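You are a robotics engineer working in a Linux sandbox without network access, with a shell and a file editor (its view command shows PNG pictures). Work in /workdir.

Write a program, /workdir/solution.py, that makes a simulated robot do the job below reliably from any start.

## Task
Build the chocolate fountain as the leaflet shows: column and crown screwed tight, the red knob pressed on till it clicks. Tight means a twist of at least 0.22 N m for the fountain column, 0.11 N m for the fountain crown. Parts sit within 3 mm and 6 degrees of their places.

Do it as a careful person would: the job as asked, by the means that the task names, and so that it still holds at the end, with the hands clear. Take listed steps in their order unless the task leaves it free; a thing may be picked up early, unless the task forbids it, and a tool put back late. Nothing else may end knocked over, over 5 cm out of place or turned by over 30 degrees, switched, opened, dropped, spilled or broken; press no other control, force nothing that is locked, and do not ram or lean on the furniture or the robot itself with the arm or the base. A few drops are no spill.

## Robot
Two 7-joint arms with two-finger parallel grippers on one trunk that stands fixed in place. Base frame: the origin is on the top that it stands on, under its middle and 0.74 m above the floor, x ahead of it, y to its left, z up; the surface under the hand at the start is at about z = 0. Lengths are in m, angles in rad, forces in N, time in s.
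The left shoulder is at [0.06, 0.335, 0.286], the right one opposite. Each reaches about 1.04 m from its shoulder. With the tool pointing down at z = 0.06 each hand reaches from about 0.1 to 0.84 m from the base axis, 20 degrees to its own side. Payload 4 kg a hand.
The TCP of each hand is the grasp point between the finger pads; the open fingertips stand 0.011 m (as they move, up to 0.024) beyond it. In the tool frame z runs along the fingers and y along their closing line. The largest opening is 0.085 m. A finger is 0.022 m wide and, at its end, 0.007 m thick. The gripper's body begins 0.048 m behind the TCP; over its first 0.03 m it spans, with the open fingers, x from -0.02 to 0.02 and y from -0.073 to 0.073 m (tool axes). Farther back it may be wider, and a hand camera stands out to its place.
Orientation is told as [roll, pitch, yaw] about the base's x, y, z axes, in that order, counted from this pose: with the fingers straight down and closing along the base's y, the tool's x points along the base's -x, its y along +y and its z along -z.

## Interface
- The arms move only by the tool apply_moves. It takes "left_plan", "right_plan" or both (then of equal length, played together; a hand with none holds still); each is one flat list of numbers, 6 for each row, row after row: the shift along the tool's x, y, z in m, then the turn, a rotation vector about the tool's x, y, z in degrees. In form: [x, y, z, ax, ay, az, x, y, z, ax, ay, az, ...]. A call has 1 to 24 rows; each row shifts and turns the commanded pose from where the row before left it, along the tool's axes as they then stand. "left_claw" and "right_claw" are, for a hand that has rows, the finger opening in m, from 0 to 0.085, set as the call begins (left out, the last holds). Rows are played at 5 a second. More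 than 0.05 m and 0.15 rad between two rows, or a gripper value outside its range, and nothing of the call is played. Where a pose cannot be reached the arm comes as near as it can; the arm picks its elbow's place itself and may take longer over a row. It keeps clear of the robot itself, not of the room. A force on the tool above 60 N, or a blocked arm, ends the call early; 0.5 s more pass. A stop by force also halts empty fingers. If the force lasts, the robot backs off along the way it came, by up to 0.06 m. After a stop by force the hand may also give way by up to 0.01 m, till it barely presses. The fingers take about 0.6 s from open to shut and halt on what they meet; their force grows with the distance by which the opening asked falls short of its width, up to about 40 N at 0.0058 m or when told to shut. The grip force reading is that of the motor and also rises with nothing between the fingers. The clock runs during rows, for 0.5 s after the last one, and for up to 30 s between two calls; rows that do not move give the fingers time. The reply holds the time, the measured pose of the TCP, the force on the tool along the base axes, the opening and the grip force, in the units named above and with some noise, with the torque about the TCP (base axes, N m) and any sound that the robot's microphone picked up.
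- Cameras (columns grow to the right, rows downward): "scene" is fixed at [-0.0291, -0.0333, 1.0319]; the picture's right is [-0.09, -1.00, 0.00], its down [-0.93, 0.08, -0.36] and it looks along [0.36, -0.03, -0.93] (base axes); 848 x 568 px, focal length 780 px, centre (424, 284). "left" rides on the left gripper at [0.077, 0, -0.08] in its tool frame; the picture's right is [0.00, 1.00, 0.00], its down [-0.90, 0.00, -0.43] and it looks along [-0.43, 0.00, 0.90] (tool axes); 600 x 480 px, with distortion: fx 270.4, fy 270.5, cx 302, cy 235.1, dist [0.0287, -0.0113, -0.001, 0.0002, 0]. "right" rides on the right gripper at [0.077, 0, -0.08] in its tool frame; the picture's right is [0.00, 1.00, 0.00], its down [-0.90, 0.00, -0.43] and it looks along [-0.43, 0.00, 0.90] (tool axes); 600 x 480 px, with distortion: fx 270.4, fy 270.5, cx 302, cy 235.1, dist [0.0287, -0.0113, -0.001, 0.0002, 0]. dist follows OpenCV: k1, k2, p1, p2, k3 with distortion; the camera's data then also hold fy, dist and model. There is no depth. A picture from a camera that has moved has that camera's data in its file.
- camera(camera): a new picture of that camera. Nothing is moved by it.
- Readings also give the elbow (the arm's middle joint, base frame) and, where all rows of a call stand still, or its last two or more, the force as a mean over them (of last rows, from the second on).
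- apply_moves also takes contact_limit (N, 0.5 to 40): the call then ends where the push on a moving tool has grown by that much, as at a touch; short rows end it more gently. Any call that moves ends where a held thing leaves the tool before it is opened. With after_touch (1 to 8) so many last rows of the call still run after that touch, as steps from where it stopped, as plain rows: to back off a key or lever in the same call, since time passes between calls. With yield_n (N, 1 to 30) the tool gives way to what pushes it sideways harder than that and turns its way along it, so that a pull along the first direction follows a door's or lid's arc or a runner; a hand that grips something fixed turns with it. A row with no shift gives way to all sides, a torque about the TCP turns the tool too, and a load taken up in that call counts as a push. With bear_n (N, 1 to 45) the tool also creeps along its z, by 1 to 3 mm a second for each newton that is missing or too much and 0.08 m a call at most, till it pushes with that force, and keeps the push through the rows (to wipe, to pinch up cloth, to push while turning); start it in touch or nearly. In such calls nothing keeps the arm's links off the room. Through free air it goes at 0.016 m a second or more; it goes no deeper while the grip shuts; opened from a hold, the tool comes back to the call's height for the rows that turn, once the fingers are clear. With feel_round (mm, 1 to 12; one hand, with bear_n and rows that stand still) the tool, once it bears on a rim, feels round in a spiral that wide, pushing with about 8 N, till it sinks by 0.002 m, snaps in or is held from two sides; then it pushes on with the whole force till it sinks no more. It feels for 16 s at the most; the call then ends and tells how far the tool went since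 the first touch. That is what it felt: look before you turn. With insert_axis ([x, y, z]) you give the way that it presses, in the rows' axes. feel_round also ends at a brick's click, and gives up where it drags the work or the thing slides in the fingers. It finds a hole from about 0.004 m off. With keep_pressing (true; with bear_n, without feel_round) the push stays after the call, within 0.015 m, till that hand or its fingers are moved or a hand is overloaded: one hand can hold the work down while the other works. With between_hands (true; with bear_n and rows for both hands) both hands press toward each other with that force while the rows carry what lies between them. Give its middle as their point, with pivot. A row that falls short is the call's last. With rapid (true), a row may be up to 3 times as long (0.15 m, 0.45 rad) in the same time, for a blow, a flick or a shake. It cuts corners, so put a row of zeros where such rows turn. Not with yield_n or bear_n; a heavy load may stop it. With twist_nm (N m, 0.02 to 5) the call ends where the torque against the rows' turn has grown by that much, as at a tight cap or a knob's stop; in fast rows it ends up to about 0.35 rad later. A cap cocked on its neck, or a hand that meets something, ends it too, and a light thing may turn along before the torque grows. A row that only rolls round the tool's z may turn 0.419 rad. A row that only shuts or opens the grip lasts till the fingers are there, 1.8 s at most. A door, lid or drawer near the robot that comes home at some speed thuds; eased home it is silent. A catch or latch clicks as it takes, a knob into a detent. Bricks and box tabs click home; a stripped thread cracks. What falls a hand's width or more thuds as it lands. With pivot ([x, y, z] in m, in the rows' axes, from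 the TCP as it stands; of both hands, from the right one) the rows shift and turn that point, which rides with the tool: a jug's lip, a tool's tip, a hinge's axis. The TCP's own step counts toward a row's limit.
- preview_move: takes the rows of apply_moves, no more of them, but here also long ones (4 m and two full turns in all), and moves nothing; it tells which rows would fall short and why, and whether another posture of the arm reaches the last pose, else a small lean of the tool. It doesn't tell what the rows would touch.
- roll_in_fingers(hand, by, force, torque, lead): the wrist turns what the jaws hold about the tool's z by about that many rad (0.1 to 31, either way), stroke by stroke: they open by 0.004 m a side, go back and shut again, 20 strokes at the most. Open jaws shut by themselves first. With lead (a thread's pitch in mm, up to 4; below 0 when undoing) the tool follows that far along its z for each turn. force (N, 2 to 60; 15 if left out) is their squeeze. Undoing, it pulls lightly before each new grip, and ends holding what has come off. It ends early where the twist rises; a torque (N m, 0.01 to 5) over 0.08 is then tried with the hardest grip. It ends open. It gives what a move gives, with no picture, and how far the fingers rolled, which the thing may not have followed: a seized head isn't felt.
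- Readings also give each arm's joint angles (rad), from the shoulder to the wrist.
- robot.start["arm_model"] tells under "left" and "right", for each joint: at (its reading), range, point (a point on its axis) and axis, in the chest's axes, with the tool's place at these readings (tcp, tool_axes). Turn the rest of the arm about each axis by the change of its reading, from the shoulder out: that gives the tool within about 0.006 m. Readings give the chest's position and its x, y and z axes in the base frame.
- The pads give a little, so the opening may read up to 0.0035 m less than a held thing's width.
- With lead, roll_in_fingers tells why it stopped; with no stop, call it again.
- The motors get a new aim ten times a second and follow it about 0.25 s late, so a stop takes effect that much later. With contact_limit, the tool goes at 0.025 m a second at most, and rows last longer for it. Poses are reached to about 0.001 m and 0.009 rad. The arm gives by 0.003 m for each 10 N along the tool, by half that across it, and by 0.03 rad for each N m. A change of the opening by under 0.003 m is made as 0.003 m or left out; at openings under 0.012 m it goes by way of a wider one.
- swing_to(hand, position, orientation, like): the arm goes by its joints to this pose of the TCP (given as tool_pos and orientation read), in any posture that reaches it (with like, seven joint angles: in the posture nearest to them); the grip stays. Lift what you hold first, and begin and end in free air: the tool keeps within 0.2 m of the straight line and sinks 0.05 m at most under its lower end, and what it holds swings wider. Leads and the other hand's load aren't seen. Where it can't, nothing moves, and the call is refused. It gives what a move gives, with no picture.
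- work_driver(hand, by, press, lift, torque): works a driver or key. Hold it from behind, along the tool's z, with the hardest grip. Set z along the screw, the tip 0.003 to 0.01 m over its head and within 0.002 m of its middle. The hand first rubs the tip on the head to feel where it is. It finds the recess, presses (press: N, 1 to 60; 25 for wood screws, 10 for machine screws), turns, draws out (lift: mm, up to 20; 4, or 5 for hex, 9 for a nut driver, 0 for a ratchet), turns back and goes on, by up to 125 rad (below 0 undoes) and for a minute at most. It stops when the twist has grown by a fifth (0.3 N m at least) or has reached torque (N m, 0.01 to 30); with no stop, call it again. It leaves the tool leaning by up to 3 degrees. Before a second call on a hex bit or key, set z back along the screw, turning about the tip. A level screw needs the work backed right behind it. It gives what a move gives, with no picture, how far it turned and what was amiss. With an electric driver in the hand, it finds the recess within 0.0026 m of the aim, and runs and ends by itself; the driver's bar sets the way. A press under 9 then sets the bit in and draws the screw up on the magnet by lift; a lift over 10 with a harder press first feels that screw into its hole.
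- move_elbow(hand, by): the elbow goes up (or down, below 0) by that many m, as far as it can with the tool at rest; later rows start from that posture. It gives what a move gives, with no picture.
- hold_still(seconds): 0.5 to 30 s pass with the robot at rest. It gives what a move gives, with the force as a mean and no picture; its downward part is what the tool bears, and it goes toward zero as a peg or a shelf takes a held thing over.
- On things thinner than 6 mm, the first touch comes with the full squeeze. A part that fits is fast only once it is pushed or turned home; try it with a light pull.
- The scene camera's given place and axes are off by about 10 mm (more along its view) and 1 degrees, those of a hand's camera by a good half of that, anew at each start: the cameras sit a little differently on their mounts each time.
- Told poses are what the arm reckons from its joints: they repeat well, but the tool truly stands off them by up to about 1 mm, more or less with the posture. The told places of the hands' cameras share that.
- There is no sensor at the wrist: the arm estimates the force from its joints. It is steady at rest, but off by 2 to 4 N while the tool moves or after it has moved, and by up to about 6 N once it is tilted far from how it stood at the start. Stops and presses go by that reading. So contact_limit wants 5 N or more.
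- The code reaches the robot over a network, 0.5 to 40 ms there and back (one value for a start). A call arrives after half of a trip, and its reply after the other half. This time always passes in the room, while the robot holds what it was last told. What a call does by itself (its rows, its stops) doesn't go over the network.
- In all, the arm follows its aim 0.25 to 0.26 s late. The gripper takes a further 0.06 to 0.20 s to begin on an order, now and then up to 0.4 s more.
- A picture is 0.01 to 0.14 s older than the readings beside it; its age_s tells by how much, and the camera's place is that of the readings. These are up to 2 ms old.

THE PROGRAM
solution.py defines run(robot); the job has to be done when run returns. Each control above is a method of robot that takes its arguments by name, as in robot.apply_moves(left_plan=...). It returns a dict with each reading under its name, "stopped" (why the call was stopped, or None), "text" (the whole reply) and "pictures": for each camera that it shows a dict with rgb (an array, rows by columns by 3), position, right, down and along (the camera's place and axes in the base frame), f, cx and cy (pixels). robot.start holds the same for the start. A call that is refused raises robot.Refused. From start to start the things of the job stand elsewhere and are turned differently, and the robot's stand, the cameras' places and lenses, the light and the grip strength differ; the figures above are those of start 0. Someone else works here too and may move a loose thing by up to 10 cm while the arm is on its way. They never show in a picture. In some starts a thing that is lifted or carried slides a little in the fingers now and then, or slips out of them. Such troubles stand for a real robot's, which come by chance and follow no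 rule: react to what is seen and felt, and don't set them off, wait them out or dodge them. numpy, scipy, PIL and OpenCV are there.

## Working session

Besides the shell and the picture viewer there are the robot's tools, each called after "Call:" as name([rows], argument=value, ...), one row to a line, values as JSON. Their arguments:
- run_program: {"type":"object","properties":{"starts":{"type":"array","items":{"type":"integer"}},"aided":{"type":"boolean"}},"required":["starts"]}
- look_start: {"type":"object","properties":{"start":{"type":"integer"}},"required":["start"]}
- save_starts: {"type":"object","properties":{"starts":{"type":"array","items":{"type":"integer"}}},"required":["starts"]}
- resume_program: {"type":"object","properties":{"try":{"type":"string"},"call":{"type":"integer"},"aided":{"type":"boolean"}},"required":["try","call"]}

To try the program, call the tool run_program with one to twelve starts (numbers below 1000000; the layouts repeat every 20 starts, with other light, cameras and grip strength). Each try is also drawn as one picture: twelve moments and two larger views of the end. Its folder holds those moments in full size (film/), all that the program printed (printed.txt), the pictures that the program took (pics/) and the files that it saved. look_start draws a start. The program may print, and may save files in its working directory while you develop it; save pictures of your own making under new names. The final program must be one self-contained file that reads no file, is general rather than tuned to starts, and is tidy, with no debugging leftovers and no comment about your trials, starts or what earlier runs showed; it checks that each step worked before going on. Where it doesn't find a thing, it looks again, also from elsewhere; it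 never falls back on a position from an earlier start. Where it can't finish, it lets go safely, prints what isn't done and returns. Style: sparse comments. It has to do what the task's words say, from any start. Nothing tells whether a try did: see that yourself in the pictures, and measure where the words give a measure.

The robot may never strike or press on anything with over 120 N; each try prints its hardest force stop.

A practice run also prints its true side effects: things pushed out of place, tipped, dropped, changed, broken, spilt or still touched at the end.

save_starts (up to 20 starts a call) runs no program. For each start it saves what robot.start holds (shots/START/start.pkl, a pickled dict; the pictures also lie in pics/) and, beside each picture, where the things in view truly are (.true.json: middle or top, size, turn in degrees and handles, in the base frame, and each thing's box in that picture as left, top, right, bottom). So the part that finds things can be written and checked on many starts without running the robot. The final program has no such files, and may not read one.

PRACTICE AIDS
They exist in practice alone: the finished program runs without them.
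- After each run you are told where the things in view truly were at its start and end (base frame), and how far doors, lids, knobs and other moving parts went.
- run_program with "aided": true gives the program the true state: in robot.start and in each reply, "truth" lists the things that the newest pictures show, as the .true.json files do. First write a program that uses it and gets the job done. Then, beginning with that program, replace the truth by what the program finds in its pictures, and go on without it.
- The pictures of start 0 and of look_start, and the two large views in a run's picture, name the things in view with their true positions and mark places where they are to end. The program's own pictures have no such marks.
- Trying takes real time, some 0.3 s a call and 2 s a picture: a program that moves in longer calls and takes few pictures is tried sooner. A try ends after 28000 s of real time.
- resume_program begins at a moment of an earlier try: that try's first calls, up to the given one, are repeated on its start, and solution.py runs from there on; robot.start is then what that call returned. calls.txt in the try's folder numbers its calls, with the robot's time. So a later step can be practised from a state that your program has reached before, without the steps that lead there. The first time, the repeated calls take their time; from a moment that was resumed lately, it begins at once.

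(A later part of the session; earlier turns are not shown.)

```bash
cd /workdir; sed -n '/#188 /,$p' runs/017_start0/printed.txt | grep -v "go<settle" | cut -c1-215 | sed 's/the force on the tool changed.*/touch/' | head -175
```

```text
  #188 359s l lower<insert<put_on p[ 0.4086 -0.0953  0.3789] o[  0.8 -19.8 -90.2] F[-1.4, 2.0, -0.1] w0.0116 q[ 0.8  0.4  0.   1.2 -0.3  1.3 -2.3] >> ['stopped in row 3 (left hand): touch
  #189 360s l lower<insert<put_on p[ 0.4086 -0.0953  0.3789] o[  0.8 -19.8 -90.2] F[-1.1, 1.3, -0.3] w0.0116 q[ 0.8  0.4  0.   1.2 -0.3  1.3 -2.3] >> ['stopped in row 3 (left hand): touch
  #190 378s l insert<put_on<run p[ 0.4078 -0.095   0.3784] o[  1.6 -21.  -89.3] F[0.6, 0.0, 6.5] w0.0116 q[ 0.8  0.4  0.   1.3 -0.3  1.3 -2.3] >> ['the left tool went since the first touch: [-0.0007, 0.0003, -0.0005
  #191 379s l lower<insert<put_on p[ 0.4077 -0.0937  0.3788] o[  1.1 -20.4 -90. ] F[0.3, 0.4, -0.3] w0.0116 q[ 0.8  0.4  0.   1.2 -0.3  1.3 -2.3] >> ['stopped in row 3 (left hand): touch
While trying to put on the auger: the auger did not go down to its seat.
  #192 380s l go<rise<back_off p[ 0.4066 -0.0933  0.3987] o[  0.6 -19.8 -89.8] F[-0.4, 0.5, -2.0] w0.0116 q[ 0.8  0.4  0.   1.2 -0.3  1.4 -2.3] 
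== put_on auger cpu 39
  #193 381s l swing<swing<travel p[ 0.4088 -0.1121  0.3984] o[  0.7 -19.9 -89.8] F[0.2, 1.0, -1.8] w0.0116 q[ 0.8  0.4  0.   1.1 -0.3  1.4 -2.3] dq 0.03 
     fit v[32] in_hand<put_on auger: 0.58 [ 0.4102 -0.1133  0.2273] ax[-0.006 -0.016] err [-0.3 -4.8 -0.8] tilt 2
     fit v[32] locate<put_on stack3: 0.72 [ 0.4113 -0.0993 -0.0002] ax[-0.002  0.001] err [-0.8 -1.2 -0.7] tilt 0
     fit v[32] seat<put_on column: 0.65 [ 0.4109 -0.0992  0.0578] ax[0.    0.001] err [-1.1 -1.1 -0.7] tilt 0
  #199 385s l go<lower<put_on p[ 0.4117 -0.0941  0.3868] o[  0.  -20.8 -89.6] F[-0.5, -0.2, -0.8] w0.0116 q[ 0.7  0.4  0.   1.2 -0.3  1.3 -2.3] 
     fit v[33] in_hand<put_on auger: 0.61 [ 0.4112 -0.093   0.215 ] ax[ 0.004 -0.037] err [-0.4 -2.4 -1.1] tilt 1
     fit v[33] seat<put_on column: 0.61 [ 0.4109 -0.099   0.058 ] ax[-0.  0.] err [-1.1 -1.  -0.5] tilt 0
  #206 392s l lower<insert<put_on p[ 0.4094 -0.0945  0.3363] o[  0.6 -22.9 -89.9] F[0.6, 1.0, -0.9] w0.0116 q[ 0.7  0.4  0.   1.4 -0.3  1.1 -2.2] 
  #207 395s l lower<insert<put_on p[ 0.4098 -0.0943  0.2863] o[  0.6 -22.9 -89.9] F[1.3, 1.0, -0.1] w0.0116 q[ 0.7  0.4  0.   1.5 -0.4  1.  -2.1] 
  #208 398s l lower<insert<put_on p[ 0.4095 -0.0948  0.2439] o[  0.5 -23.1 -89.8] F[1.1, -0.5, 4.0] w0.0116 q[ 0.7  0.4 -0.   1.6 -0.4  0.9 -2.1] 
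  #209 399s l lower<insert<put_on p[ 0.4099 -0.0943  0.2439] o[  0.4 -23.3 -89.9] F[-0.9, -1.1, 9.0] w0.0116 q[ 0.7  0.4 -0.   1.6 -0.4  0.9 -2.1] 
  #210 401s l release<put_on<run p[ 0.4094 -0.0929  0.2387] o[  0.4 -23.2 -89.5] F[0.5, 0.2, 0.0] w0.0400 q[ 0.7  0.4 -0.   1.6 -0.4  0.9 -2.1] 
  #211 402s l go<release<put_on p[ 0.4098 -0.0743  0.2891] o[  0.4 -23.2 -89.5] F[1.2, 1.4, -2.2] w0.0400 q[ 0.7  0.4  0.   1.5 -0.4  1.  -2.1] 
     fit v[34] release<put_on auger: 0.77 [ 0.411  -0.0998  0.0697] ax[ 0.002 -0.031] err [-0.8 -3.6 -3.4] tilt 0
== put_on large tier cpu 40
  #214 410s l swing<swing<park p[0.2498 0.3085 0.4502] o[   0.2    0.1 -179.8] F[0.2, -0.4, -1.7] w0.0400 q[ 0.1 -0.3  0.   1.6 -0.   1.8 -0.1] dq 0.00 
  #215 416s r swing<swing<travel p[ 0.4337 -0.458   0.2976] o[ -0.4  64.6 -90.4] F[-1.1, 3.1, 1.2] w0.0852 q[-0.9  0.7 -0.   1.4 -0.7  1.9  2.5] dq 0.04 
  #216 417s r grip<pick<put_on p[ 0.4336 -0.4579  0.2978] o[ -0.4  64.6 -90.4] F[-1.2, 3.3, 1.1] w0.0852 q[-0.9  0.7 -0.   1.4 -0.7  1.9  2.5] 
  #217 419s r go<pick<put_on p[ 0.4327 -0.4582  0.0699] o[ -0.4  64.8 -90.3] F[-1.1, 3.3, 1.7] w0.0852 q[-0.8  1.1 -0.   1.4 -0.6  1.6  2.8] 
     fit v[35] locate<pick large tier: 0.71 [ 0.4324 -0.3931  0.0032] ax[-0.002  0.   ] err [ 0.4 -2.1 -0.8] tilt 0
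  #220 424s r go<pick<put_on p[ 0.4329 -0.402   0.0437] o[ -0.4  64.6 -90.4] F[-1.6, 4.2, 2.3] w0.0852 q[-0.8  1.1 -0.1  1.6 -0.7  1.4  2.8] 
     fit v[36] locate<pick large tier: 0.77 [ 0.4322 -0.3934  0.0041] ax[-0.003  0.003] err [ 0.2 -2.3  0.1] tilt 0
  #224 428s r grip<pick<put_on p[ 0.4319 -0.402   0.0448] o[ -0.4  64.6 -90.4] F[-1.6, 4.6, 2.1] w0.0532 q[-0.8  1.1 -0.1  1.6 -0.7  1.4  2.8] 
  #225 429s r go<pick<put_on p[ 0.4318 -0.4019  0.0799] o[ -0.3  64.5 -90.4] F[-1.8, 3.7, -0.2] w0.0532 q[-0.8  1.1 -0.1  1.6 -0.7  1.4  2.8] 
     fit v[37] in_hand<pick large tier: 0.75 [ 0.432  -0.3931  0.0387] ax[-0.002  0.004] err [-0.1 -2.   0.7] tilt 0
  #228 432s r go<rise<pick p[ 0.4311 -0.402   0.3144] o[ -0.3  64.6 -90.4] F[-0.9, 3.2, -1.0] w0.0532 q[-0.8  0.6 -0.1  1.5 -0.7  1.8  2.4] 
  #229 434s r swing<swing<travel p[ 0.4607 -0.2806  0.3141] o[ -0.9  64.6 -76.1] F[-1.1, 2.9, 0.8] w0.0532 q[-0.4  0.7 -0.   1.5 -0.8  1.8  2.4] dq 0.02 
     fit v[38] in_hand<put_on large tier: 0.74 [ 0.4585 -0.2728  0.2732] ax[0.001 0.003] err [ 1.5 -2.7  0.2] tilt 0
     fit v[38] locate<put_on stack4: 0.70 [ 0.4144 -0.1007 -0.0002] ax[-0.006 -0.   ] err [ 2.2 -2.7 -0.7] tilt 0
     fit v[38] seat<put_on column: 0.79 [ 0.4135 -0.101   0.0585] ax[-0.001 -0.   ] err [ 1.5 -3.   0. ] tilt 0
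  #236 444s r lower<put_on<run p[ 0.4162 -0.1087  0.2624] o[ -1.   64.7 -76.2] F[-0.5, 3.9, 1.1] w0.0532 q[-0.2  0.6 -0.1  1.9 -1.   1.4  2.5] 
  #237 446s r lower<put_on<run p[ 0.4169 -0.1088  0.2322] o[ -0.9  64.7 -76.1] F[-1.9, 3.4, -0.1] w0.0532 q[-0.2  0.6 -0.1  1.9 -1.   1.4  2.5] 
     fit v[39] in_hand<put_on large tier: 0.73 [ 0.4142 -0.1006  0.1921] ax[0.002 0.003] err [ 0.2 -2.5  0.1] tilt 0
     fit v[39] seat<put_on column: 0.64 [ 0.4125 -0.0998  0.0577] ax[-0.  0.] err [ 0.5 -1.8 -0.8] tilt 0
  #243 453s r lower<put_on<run p[ 0.4157 -0.1068  0.1816] o[ -1.   64.7 -76.2] F[-0.6, 2.5, 0.7] w0.0532 q[-0.2  0.8 -0.1  1.9 -1.   1.3  2.6] 
  #244 454s r lower<put_on<run p[ 0.4148 -0.1083  0.1589] o[ -1.1  64.7 -76.3] F[-1.4, 2.5, 0.6] w0.0532 q[-0.2  0.8 -0.1  1.9 -1.   1.2  2.7] 
     fit v[40] in_hand<put_on large tier: 0.68 [ 0.4125 -0.1     0.1187] ax[0.003 0.001] err [ 0.5 -2.   0.7] tilt 0
     fit v[40] seat<put_on column: 0.59 [ 0.4128 -0.1001  0.0584] ax[-0.001  0.001] err [ 0.7 -2.1 -0.1] tilt 0
  #247 459s r lower<insert<put_on p[ 0.4146 -0.1083  0.1208] o[ -0.8  64.7 -76. ] F[-0.7, 2.8, 1.2] w0.0532 q[-0.2  0.9 -0.1  1.9 -1.   1.2  2.8] >> ['stopped in row 11 (right hand): touch
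  #248 460s r release<put_on<run p[ 0.4146 -0.1081  0.1218] o[ -0.8  64.7 -76. ] F[-1.4, 2.7, 0.6] w0.0852 q[-0.2  0.9 -0.1  1.9 -1.   1.2  2.8] 
  #249 462s r go<release<put_on p[ 0.4291 -0.1633  0.1479] o[ -0.7  64.7 -76. ] F[-1.8, 3.9, 1.4] w0.0852 q[-0.3  0.9 -0.1  1.8 -0.9  1.3  2.7] 
     fit v[41] release<put_on large tier: 0.80 [ 0.4123 -0.1001  0.0802] ax[-0.004  0.005] err [ 0.2 -2.   0.2] tilt 0
== put_on middle tier cpu 42
  #252 465s r go<rise<swing p[ 0.429  -0.1635  0.2979] o[ -0.7  64.6 -76. ] F[-1.2, 3.0, 0.2] w0.0852 q[-0.3  0.6 -0.1  1.8 -0.9  1.6  2.4] 
  #253 469s r swing<swing<travel p[ 0.6115 -0.3424  0.3584] o[  16.1   37.4 -130.9] F[-0.4, 1.1, 0.0] w0.0852 q[-0.6  0.2 -0.4  1.7 -0.5  0.7  1.3] dq 0.04 
  #254 473s r swing<swing<travel p[ 0.6378 -0.368   0.762 ] o[147.4  77.4 -40.6] F[3.8, 3.6, 1.0] w0.0852 q[-0.9 -0.1 -0.8  1.6 -0.1 -0.2  0.2] dq 0.08 
  #255 476s r swing<swing<travel p[ 0.6735 -0.3593  0.7526] o[119.   43.  -53.6] F[4.1, 5.3, 1.3] w0.0852 q[-0.8  0.1 -0.6  1.6  0.8 -0.7 -0. ] dq 0.06 
  #256 479s r swing<swing<travel p[ 0.6078 -0.2566  0.4977] o[ 79.4  36.7 -38.3] F[-0.6, 3.1, 0.8] w0.0852 q[-0.6  0.4 -0.3  1.7  1.7 -1.3 -0.2] dq 0.01 
  #257 483s r swing<swing<travel p[ 0.3367 -0.3233  0.2973] o[  0.1  64.9 -60.1] F[-1.2, 3.2, 0.6] w0.0852 q[-0.5  0.6 -0.   1.7  2.6 -1.9 -0.4] dq 0.01 
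  #258 484s r grip<pick<put_on p[ 0.3368 -0.3232  0.2973] o[  0.1  64.9 -60.1] F[-1.4, 3.2, 0.6] w0.0800 q[-0.5  0.6 -0.   1.7  2.6 -1.9 -0.4] 
  #259 486s r go<pick<put_on p[ 0.3359 -0.3237  0.0697] o[  0.1  65.1 -60.1] F[-1.6, 3.1, 0.7] w0.0800 q[-0.5  1.1  0.   1.7  2.7 -1.5 -0.2] 
     fit v[42] locate<pick middle tier: 0.81 [ 0.3036 -0.2662  0.0042] ax[-0.001 -0.001] err [ 0.6 -1.2  0.2] tilt 0
  #263 491s r go<pick<put_on p[ 0.3077 -0.2742  0.0452] o[  0.1  64.9 -60.1] F[-1.4, 3.0, 0.4] w0.0800 q[-0.5  1.1 -0.   1.9  2.6 -1.3 -0.1] 
     fit v[43] locate<pick middle tier: 0.80 [ 0.3038 -0.2666  0.0046] ax[-0.002 -0.   ] err [ 0.8 -1.7  0.6] tilt 0
  #266 494s r grip<pick<put_on p[ 0.3079 -0.2746  0.0453] o[  0.1  64.9 -60.1] F[-1.5, 3.3, 0.3] w0.0476 q[-0.5  1.1 -0.   1.9  2.6 -1.3 -0.1] 
  #267 496s r go<pick<put_on p[ 0.308  -0.2743  0.0793] o[  0.1  64.8 -60.1] F[-1.7, 3.5, -0.7] w0.0476 q[-0.5  1.  -0.   1.9  2.6 -1.3 -0.1] 
     fit v[44] in_hand<pick middle tier: 0.79 [ 0.3033 -0.2666  0.0385] ax[-0. -0.] err [ 0.3 -1.6  0.5] tilt 0
  #270 499s r go<rise<pick p[ 0.3077 -0.2741  0.3145] o[  0.1  64.9 -60. ] F[-1.4, 3.1, -0.2] w0.0476 q[-0.5  0.5 -0.   1.8  2.6 -1.8 -0.5] 
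  #271 501s r swing<swing<travel p[ 0.4149 -0.2889  0.3136] o[ -0.3  64.7 -90.3] F[-0.5, 4.5, 0.2] w0.0476 q[-0.6  0.5  0.   1.8  2.3 -1.7 -0.7] dq 0.01 
     fit v[45] in_hand<put_on middle tier: 0.75 [ 0.4147 -0.2799  0.2731] ax[0.004 0.004] err [-0.3 -1.9  0.1] tilt 0
     fit v[45] locate<put_on stack5: 0.71 [ 0.413 -0.1    0.   ] ax[-0.005 -0.001] err [ 0.8 -2.1 -0.5] tilt 0
     fit v[45] seat<put_on column: 0.73 [ 0.4121 -0.101   0.0591] ax[-0.  0.] err [ 0.1 -3.   0.6] tilt 0
  #276 508s r lower<put_on<run p[ 0.4125 -0.1098  0.2628] o[ -0.4  64.7 -90.3] F[-1.0, 3.5, 1.2] w0.0472 q[-0.3  0.5 -0.1  2.1  2.  -1.2 -0.6] 
  #277 510s r lower<put_on<run p[ 0.4123 -0.1098  0.2328] o[ -0.4  64.7 -90.3] F[-1.4, 2.9, 1.5] w0.0472 q[-0.3  0.6 -0.1  2.1  2.  -1.2 -0.5] 
     fit v[46] in_hand<put_on middle tier: 0.73 [ 0.4125 -0.1002  0.1903] ax[-0.002 -0.039] err [ 0.4 -1.9  1.3] tilt 2
     fit v[46] seat<put_on column: 0.66 [ 0.4122 -0.1     0.0587] ax[-0. -0.] err [ 0.2 -2.   0.2] tilt 0
  #284 517s r lower<put_on<run p[ 0.4115 -0.1073  0.1953] o[  0.3  62.7 -89.7] F[-2.0, 2.5, 1.0] w0.0472 q[-0.3  0.6 -0.1  2.2  1.9 -1.1 -0.4] 
     fit v[47] in_hand<put_on middle tier: 0.67 [ 0.4114 -0.0995  0.1519] ax[-0.001 -0.009] err [-0.6 -1.6  0.9] tilt 1
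     fit v[47] seat<put_on column: 0.67 [ 0.412  -0.0998  0.0585] ax[-0. -0.] err [-0.1 -1.8 -0. ] tilt 0
  #288 522s r lower<insert<put_on p[ 0.4125 -0.1081  0.1593] o[  0.2  62.2 -89.8] F[0.6, 3.1, 1.4] w0.0472 q[-0.2  0.7 -0.1  2.2  1.9 -1.1 -0.3] >> ['stopped in row 11 (right hand): touch
  #289 523s r release<put_on<run p[ 0.4121 -0.1078  0.1602] o[  0.2  62.2 -89.7] F[-0.8, 3.3, 1.3] w0.0803 q[-0.2  0.7 -0.1  2.2  1.9 -1.1 -0.3] 
  #290 524s r go<release<put_on p[ 0.4126 -0.1639  0.1885] o[  0.3  62.1 -89.7] F[-1.5, 3.7, 1.3] w0.0803 q[-0.4  0.6 -0.1  2.1  2.  -1.2 -0.4] 
     fit v[48] release<put_on middle tier: 0.78 [ 0.412  -0.1001  0.1158] ax[-0.003  0.   ] err [-0.  -2.1  0.8] tilt 0
== put_on small tier cpu 45
  #293 527s r go<rise<swing p[ 0.4129 -0.1633  0.2993] o[  0.3  61.9 -89.7] F[-1.9, 3.1, 1.3] w0.0803 q[-0.4  0.4 -0.1  2.   2.1 -1.4 -0.7] 
  #294 530s r swing<swing<travel p[ 0.3638 -0.3626  0.2918] o[   0.8   62.  -111.4] F[-0.8, 3.8, 1.5] w0.0803 q[-1.   0.4 -0.   2.1  2.3 -1.5 -0.6] dq 0.03 
  #295 532s r swing<swing<travel p[ 0.2405 -0.4593  0.298 ] o[   0.2   65.  -134.8] F[0.7, 2.5, 1.6] w0.0803 q[-1.6  0.3  0.   2.2  2.5 -1.6 -0.4] dq 0.02 
  #296 533s r grip<pick<put_on p[ 0.2406 -0.4593  0.298 ] o[   0.2   65.  -134.8] F[0.6, 2.5, 1.9] w0.0757 q[-1.6  0.3  0.   2.2  2.5 -1.6 -0.4] 
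  #297 535s r go<pick<put_on p[ 0.2389 -0.4588  0.0698] o[   0.2   65.3 -134.8] F[0.1, 3.9, 2.7] w0.0757 q[-1.6  1.   0.   2.2  2.4 -1.1  0.1] 
     fit v[49] locate<pick small tier: 0.71 [ 0.2865 -0.4118  0.0041] ax[0.    0.001] err [-0.5 -1.7  0.1] tilt 0
  #301 540s r go<pick<put_on p[ 0.2801 -0.4192  0.0452] o[   0.2   65.  -134.8] F[-0.8, 3.1, 2.4] w0.0757 q[-1.6  1.1 -0.1  2.3  2.2 -0.9  0.2] 
     fit v[50] locate<pick small tier: 0.66 [ 0.2867 -0.4118  0.0045] ax[-0.001  0.003] err [-0.4 -1.7  0.5] tilt 0
  #308 546s r grip<pick<put_on p[ 0.2789 -0.4184  0.0458] o[   0.2   65.  -134.9] F[-0.3, 4.0, 1.0] w0.0432 q[-1.6  1.1 -0.1  2.3  2.2 -0.9  0.2] 
  #309 548s r go<pick<put_on p[ 0.2787 -0.4187  0.081 ] o[   0.3   64.9 -134.8] F[0.0, 3.6, 1.2] w0.0432 q[-1.6  1.  -0.1  2.4  2.2 -1.   0.1] 
     fit v[51] in_hand<pick small tier: 0.71 [ 0.2866 -0.4121  0.0393] ax[0.001 0.001] err [-0.4 -2.1  0.3] tilt 0
  #312 551s r go<rise<pick p[ 0.279  -0.4176  0.3152] o[   0.1   65.  -134.9] F[0.0, 2.9, 0.5] w0.0432 q[-1.5  0.2 -0.   2.3  2.4 -1.6 -0.5] 
  #313 554s r swing<swing<travel p[ 0.4129 -0.2893  0.3143] o[  0.9  64.9 -89.5] F[-1.1, 3.1, 0.3] w0.0432 q[-0.6  0.5 -0.   1.8  2.3 -1.7 -0.7] dq 0.01 
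     fit v[52] in_hand<put_on small tier: 0.76 [ 0.413  -0.2796  0.2731] ax[-0.004  0.009] err [-0.1 -1.5  0.1] tilt 0
     fit v[52] locate<put_on stack6: 0.70 [ 0.4127 -0.0999  0.0002] ax[-0.004 -0.   ] err [ 0.5 -1.9 -0.3] tilt 0
     fit v[52] seat<put_on column: 0.77 [ 0.4119 -0.1003  0.0589] ax[-0.  0.] err [-0.1 -2.3  0.4] tilt 0
  #320 563s r lower<put_on<run p[ 0.411  -0.1104  0.2649] o[  0.5  65.6 -90. ] F[-1.2, 3.6, 1.8] w0.0432 q[-0.3  0.5 -0.2  2.1  2.  -1.2 -0.6] 
  #321 565s r lower<put_on<run p[ 0.4124 -0.1112  0.2333] o[  0.6  65.6 -89.9] F[-1.1, 3.9, 0.9] w0.0432 q[-0.3  0.6 -0.2  2.1  1.9 -1.2 -0.5] 
     fit v[53] in_hand<put_on small tier: 0.71 [ 0.4127 -0.1007  0.192 ] ax[ 0.001 -0.007] err [-0.3 -1.8  0. ] tilt 1
     fit v[53] seat<put_on column: 0.74 [ 0.4122 -0.0996  0.0581] ax[-0.  0.] err [ 0.2 -1.6 -0.4] tilt 0
  #327 571s r lower<insert<put_on p[ 0.4118 -0.1098  0.1916] o[  0.3  65.7 -90.2] F[-1.3, 4.1, 0.6] w0.0432 q[-0.3  0.7 -0.2  2.2  1.9 -1.1 -0.4] >> ['stopped in row 12 (right hand): touch
  #328 573s r release<put_on<run p[ 0.4119 -0.1098  0.1927] o[  0.3  65.7 -90.2] F[-1.0, 4.2, 0.7] w0.0747 q[-0.3  0.7 -0.2  2.2  1.9 -1.1 -0.4] 
  #329 575s r go<release<put_on p[ 0.411  -0.1674  0.2178] o[  0.4  65.6 -90.1] F[-0.6, 4.2, 1.4] w0.0747 q[-0.4  0.6 -0.1  2.1  2.1 -1.3 -0.4] 
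     fit v[54] release<put_on small tier: 0.72 [ 0.4118 -0.0998  0.1511] ax[-0.004 -0.005] err [-0.3 -1.9  1.1] tilt 0
== put_on crown cpu 47
  #332 577s r go<rise<swing p[ 0.4111 -0.1663  0.2985] o[  0.3  65.4 -90.2] F[-0.2, 3.2, 1.3] w0.0747 q[-0.4  0.4 -0.1  2.   2.1 -1.4 -0.7] 
  #333 580s r swing<swing<park p[ 0.6143 -0.3161  0.3726] o[ 51.3  44.7 -89.7] F[0.0, 4.0, 0.4] w0.0747 q[-0.4  0.2 -0.   2.   1.6 -0.8 -0.4] dq 0.04 
  #334 582s r swing<swing<park p[ 0.5966 -0.5386  0.4832] o[  65.3   37.7 -123.8] F[2.2, 1.4, 0.6] w0.0747 q[-0.4 -0.   0.   2.   1.1 -0.1 -0.2] dq 0.06 
  #335 586s r swing<swing<park p[ 0.3961 -0.6747  0.4588] o[  42.4   21.8 -175.6] F[2.1, 0.2, -1.2] w0.0747 q[-0.5 -0.1  0.1  1.8  0.6  0.8  0.2] dq 0.03 
  #336 589s r swing<swing<park p[ 0.2507 -0.4786  0.4502] o[   0.     0.  -179.9] F[0.1, 0.0, -0.6] w0.0747 q[-0.6 -0.2  0.   1.5  0.   1.8  0.7] dq 0.06 
  #337 592s l swing<swing<travel p[0.2688 0.2475 0.2978] o[ -0.1 -20.  120.1] F[3.1, -0.3, 1.5] w0.0400 q[ 0.4  0.1 -0.1  1.9  0.2  1.5  0.4] dq 0.14 
  #338 593s l grip<pick<put_on p[0.269  0.2477 0.2988] o[ -0.1 -20.1 119.9] F[3.3, -0.5, -0.3] w0.0852 q[ 0.4  0.1 -0.1  1.9  0.2  1.5  0.4] 
  #339 595s l go<pick<put_on p[0.2683 0.2496 0.069 ] o[ -0.1 -20.2 119.9] F[1.8, -0.5, 0.7] w0.0852 q[ 0.5  0.5 -0.1  2.3  0.3  0.7  0.2] 
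     fit v[55] locate<pick crown: 0.58 [0.2626 0.2622 0.0044] ax[ 0.001 -0.002] err [-0.4  0.2 -0.1] tilt 0
  #346 602s l go<pick<put_on p[0.2636 0.2596 0.0415] o[ -0.1 -20.1 119.9] F[1.8, -0.3, 1.1] w0.0852 q[ 0.5  0.6 -0.1  2.3  0.4  0.6  0.1] 
     fit v[56] locate<pick crown: 0.63 [0.2626 0.2619 0.0045] ax[ 0.001 -0.002] err [-0.4 -0.1  0. ] tilt 0
  #353 607s l grip<pick<put_on p[0.2643 0.2595 0.0415] o[ -0.1 -20.  119.9] F[1.6, 0.4, 1.1] w0.0560 q[ 0.5  0.6 -0.1  2.3  0.4  0.6  0.1] 
  #354 609s l go<pick<put_on p[0.2639 0.2596 0.0762] o[ -0.1 -20.  119.9] F[1.4, 0.6, -0.4] w0.0560 q[ 0.5  0.5 -0.1  2.3  0.3  0.7  0.2] 
     fit v[57] in_hand<pick crown: 0.64 [0.2623 0.2632 0.0385] ax[ 0.002 -0.006] err [-0.6  0.2 -0. ] tilt 0
  #357 612s l go<rise<pick p[0.2642 0.2599 0.3109] o[ -0.1 -20.  119.9] F[1.2, -1.4, -0.1] w0.0560 q[ 0.4  0.  -0.2  1.9  0.2  1.5  0.5] 
  #358 617s l swing<swing<travel p[ 0.4705 -0.0842  0.3105] o[  0.  -19.5  14.9] F[-0.3, 3.3, -1.3] w0.0560 q[ 1.   0.6 -0.   1.1  0.3  1.3  1.9] dq 0.00 
     fit v[58] in_hand<put_on crown: 0.62 [ 0.4748 -0.0833  0.2735] ax[-0.003  0.005] err [ 0.8 -0.2 -0. ] tilt 0
     fit v[58] locate<put_on stack7: 0.59 [ 0.4124 -0.0992  0.0001] ax[-0.003  0.005] err [ 0.3 -1.  -0.4] tilt 0
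     fit v[58] seat<put_on column: 0.61 [ 0.4118 -0.0986  0.0597] ax[-0.  0.] err [-0.2 -0.6  1.2] tilt 0
  #365 624s l lower<put_on<run p[ 0.4079 -0.0999  0.2624] o[ -0.1 -19.5  14.9] F[-0.3, 1.0, -1.2] w0.0560 q[1.1 0.5 0.  1.3 0.3 1.2 1.7] 
  #366 626s l lower<put_on<run p[ 0.4076 -0.099   0.2519] o[  0.  -19.5  14.9] F[0.1, 1.2, -1.8] w0.0560 q[1.1 0.6 0.  1.3 0.4 1.2 1.7] 
     fit v[59] in_hand<put_on crown: 0.55 [ 0.4117 -0.0981  0.2147] ax[-0.001  0.006] err [0.7 0.  0.2] tilt 0
     fit v[59] seat<put_on column: 0.56 [ 0.4125 -0.0979  0.0583] ax[0. 0.] err [ 0.5  0.1 -0.2] tilt 0
  #372 631s l lower<insert<put_on p[ 0.4081 -0.0988  0.2411] o[  0.1 -19.6  14.9] F[0.3, 2.9, -1.3] w0.0560 q[1.1 0.6 0.  1.4 0.4 1.2 1.7] >> ['stopped in row 4 (left hand): touch
  #373 632s l release<put_on<run p[ 0.4081 -0.0988  0.2424] o[  0.1 -19.6  14.9] F[-0.2, 2.4, -2.1] w0.0852 q[1.1 0.6 0.  1.4 0.4 1.2 1.7] 
  #374 633s l go<release<put_on p[ 0.3979 -0.1012  0.2695] o[  0.1 -19.6  14.8] F[2.2, 2.9, -3.7] w0.0852 q[ 1.1  0.5 -0.   1.3  0.4  1.2  1.7] 
     fit v[60] release<put_on crown: 0.56 [ 0.4124 -0.0981  0.2039] ax[-0.005  0.005] err [ 0.3  0.  -0.6] tilt 0
== screw crown cpu 49
  #377 635s l go<rise<swing p[ 0.3978 -0.1015  0.2977] o[  0.  -19.6  14.8] F[-0.2, -0.3, -2.5] w0.0852 q[ 1.1  0.5 -0.   1.3  0.4  1.3  1.7] 
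  #378 642s l swing<swing<travel p[ 0.4043 -0.0982  0.3014] o[ -9.1   3.8 135.7] F[1.6, 1.9, -1.9] w0.0852 q[ 1.   0.6  0.   1.1  0.2  1.4 -0.2] dq 0.01 
  #379 648s l swing<swing<travel p[ 0.4114 -0.0999  0.3131] o[  -0.1   -0.1 -104.9] F[0.6, 0.7, -0.2] w0.0852 q[ 0.9  0.6  0.   1.  -0.   1.5 -2.2] dq 0.04 
  #380 649s l go<come_over<screw p[ 0.4129 -0.0993  0.2934] o[  -0.1   -0.1 -105. ] F[0.1, 0.3, -0.8] w0.0852 q[ 0.9  0.6 -0.   1.  -0.   1.5 -2.2] 
     fit v[61] locate<come_over stack8: 0.53 [ 0.4117 -0.0988  0.    ] ax[0.    0.003] err [-0.3 -0.6 -0.5] tilt 0
     fit v[61] come_over<screw crown: 0.55 [ 0.4118 -0.0981  0.2044] ax[0.003 0.008] err [-0.2 -0.  -0.1] tilt 0
  #384 654s l go<screw<run p[ 0.4117 -0.0976  0.2374] o[  -0.2    0.  -105. ] F[1.8, -0.3, -0.2] w0.0852 q[ 0.9  0.6  0.   1.2 -0.   1.3 -2.2] 
  #387 666s l screw<run<run p[ 0.4109 -0.0981  0.2358] o[ 0.   0.  14.4] F[0.7, -0.1, -0.8] w0.0696 q[ 0.5  0.8 -0.8  1.2  0.5  1.4  1.7] >> ['fingers rolled: 4.206', 'strokes: 2']
  #388 670s l screw<run<run p[ 0.4107 -0.0976  0.2356] o[   0.2   -0.1 -124.4] F[1.2, 1.9, -1.0] w0.0852 q[ 1.4  0.9  1.3  1.2 -0.8  1.6 -1.3] 
  #393 684s l screw<run<run p[ 0.4122 -0.0977  0.2342] o[ 0.3 -0.1 14.3] F[1.0, 1.5, -0.4] w0.0696 q[ 0.7  0.7 -0.3  1.2  0.2  1.3  1.9] >> ['fingers rolled: 4.206', 'strokes: 2']
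  #394 688s l screw<run<run p[ 0.412  -0.0982  0.2341] o[  -0.1    0.2 -113.8] F[-0.2, 2.5, -0.9] w0.0852 q[ 1.4  0.9  1.2  1.2 -0.8  1.6 -1.5] 
  #396 708s l screw<run<run p[ 0.4116 -0.0977  0.2315] o[ 0.1 -0.1 75.2] F[1.4, -0.6, 0.1] w0.0696 q[ 1.1  0.6  0.3  1.2 -0.2  1.3  1.1] >> ['fingers rolled: 3.526', 'strokes: 3', 'stopped: the twist at the wrist ro
  #397 709s l grip<screw<run p[ 0.4117 -0.0977  0.2315] o[ 0.1 -0.1 75.2] F[1.4, -0.7, 0.1] w0.0852 q[ 1.1  0.6  0.3  1.2 -0.2  1.3  1.1] 
  #398 710s l go<screw<run p[ 0.4115 -0.0979  0.273 ] o[ 0.1 -0.1 75.1] F[1.2, -0.6, 0.5] w0.0852 q[ 1.   0.6  0.3  1.1 -0.2  1.4  1.1] 
== put_on knob cpu 50
  #399 712s l go<rise<swing p[ 0.4119 -0.0976  0.2987] o[ 0.1 -0.1 75.2] F[-0.3, 0.5, -0.8] w0.0852 q[ 1.   0.6  0.3  1.  -0.2  1.5  1.1] 
  #400 716s l swing<swing<travel p[0.2733 0.1564 0.2984] o[  0.  -19.9 164.8] F[2.8, -0.3, 1.3] w0.0852 q[ 0.6  0.2  0.   1.7 -0.1  1.5 -0.3] dq 0.02 
  #401 718s l grip<pick<put_on p[0.2733 0.1561 0.2982] o[  0.  -19.9 165.1] F[3.0, -0.3, 1.4] w0.0504 q[ 0.6  0.2  0.   1.7 -0.1  1.5 -0.3] 
  #402 720s l go<pick<put_on p[0.2731 0.158  0.0666] o[  0.  -20.1 165.1] F[3.1, 1.4, 2.2] w0.0504 q[ 0.6  0.6 -0.   2.1 -0.1  0.8 -0.2] 
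     fit v[62] locate<pick knob: 0.71 [0.2581 0.163  0.0029] ax[ 0.    -0.001] err [-0.9  1.  -1.6] tilt 0
  #406 724s l go<pick<put_on p[0.2616 0.1618 0.0382] o[  0.  -19.9 165.1] F[1.9, -0.1, 1.3] w0.0504 q[ 0.6  0.6 -0.   2.1 -0.2  0.7 -0.2] 
     fit v[63] locate<pick knob: 0.63 [0.2585 0.1628 0.0041] ax[ 0.001 -0.001] err [-0.5  0.8 -0.4] tilt 0
  #411 728s l grip<pick<put_on p[0.2627 0.1614 0.0388] o[  0.  -19.9 165.1] F[1.7, 0.2, 0.2] w0.0212 q[ 0.6  0.6 -0.   2.1 -0.1  0.7 -0.2] 
  #412 729s l go<pick<put_on p[0.2632 0.1609 0.0739] o[  0.  -19.9 165.1] F[2.3, 0.0, -0.3] w0.0212 q[ 0.6  0.5 -0.   2.1 -0.1  0.8 -0.2] 
     fit v[64] in_hand<pick knob: 0.65 [0.2578 0.1626 0.0383] ax[ 0.003 -0.001] err [-1.2  0.6 -0.2] tilt 0
  #415 732s l go<rise<pick p[0.263  0.1621 0.3085] o[  0.  -19.8 165.1] F[1.0, -0.5, -0.3] w0.0212 q[ 0.6  0.2 -0.   1.7 -0.1  1.6 -0.3] 
  #416 736s l swing<swing<travel p[0.3261 0.0135 0.3221] o[   4.8  -11.6 -162.4] F[-1.7, 0.8, -0.9] w0.0212 q[ 0.7  0.3 -0.   1.5 -0.2  1.4 -1. ] dq 0.02 
  #417 739s l swing<swing<travel p[ 0.3955 -0.1596  0.3077] o[   0.1  -19.6 -104.9] F[0.1, 2.1, 0.0] w0.0212 q[ 0.8  0.6  0.   1.2 -0.3  1.3 -2. ] dq 0.03 
     fit v[65] in_hand<put_on knob: 0.71 [ 0.3943 -0.1638  0.2735] ax[-0.004 -0.005] err [-0.7 -0.9 -0. ] tilt 0
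     fit v[65] locate<put_on stack8: 0.62 [ 0.4109 -0.098   0.0008] ax[0.002 0.   ] err [-1.  -0.   0.3] tilt 0
     fit v[65] seat<put_on auger: 0.54 [ 0.4104 -0.0975  0.0738] ax[ 0.006 -0.007] err [-1.1  0.9  0.8] tilt 0
  #423 744s l go<lower<put_on p[ 0.4123 -0.0943  0.2948] o[   0.1  -19.6 -104.9] F[-1.5, -0.7, -1.1] w0.0212 q[ 0.7  0.5  0.   1.3 -0.3  1.2 -1.9] 
     fit v[66] in_hand<put_on knob: 0.73 [ 0.4116 -0.0984  0.2604] ax[-0.005 -0.006] err [-0.4 -0.4 -0.1] tilt 0
     fit v[66] seat<put_on auger: 0.60 [ 0.4106 -0.0986  0.0739] ax[ 0.004 -0.007] err [-1.  -0.2  0.9] tilt 0
  #428 748s l lower<insert<put_on p[ 0.4126 -0.0959  0.279 ] o[   0.1  -19.6 -104.9] F[-0.7, 0.3, -1.0] w0.0212 q[ 0.7  0.5  0.   1.4 -0.3  1.2 -1.9] >> ['stopped in row 5 (left hand): touch
  #429 750s l release<put_on<run p[ 0.4125 -0.0959  0.2801] o[   0.1  -19.6 -104.9] F[-0.3, 0.2, -1.4] w0.0501 q[ 0.7  0.5  0.   1.4 -0.3  1.2 -1.9] 
  #430 751s l go<release<put_on p[ 0.4142 -0.0851  0.3078] o[   0.1  -19.6 -104.9] F[0.0, -1.4, -3.1] w0.0501 q[ 0.7  0.5  0.   1.3 -0.3  1.2 -1.9] 
     fit v[67] release<put_on knob: 0.66 [ 0.4118 -0.0991  0.2444] ax[ 0.003 -0.005] err [-0.2 -0.1 -0.1] tilt 0
== press knob cpu 52
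  #433 754s l swing<swing<travel p[ 0.4098 -0.0988  0.3275] o[   0.    -0.2 -120. ] F[-0.5, 1.7, -1.1] w0.0501 q[ 0.9  0.6  0.   1.  -0.   1.6 -1.9] dq 0.01 
  #434 754s l go<come_over<press p[ 0.4114 -0.0981  0.3079] o[   0.    -0.3 -120. ] F[-1.4, 2.3, 0.5] w0.0501 q[ 0.9  0.6  0.   1.  -0.   1.5 -1.9] 
```

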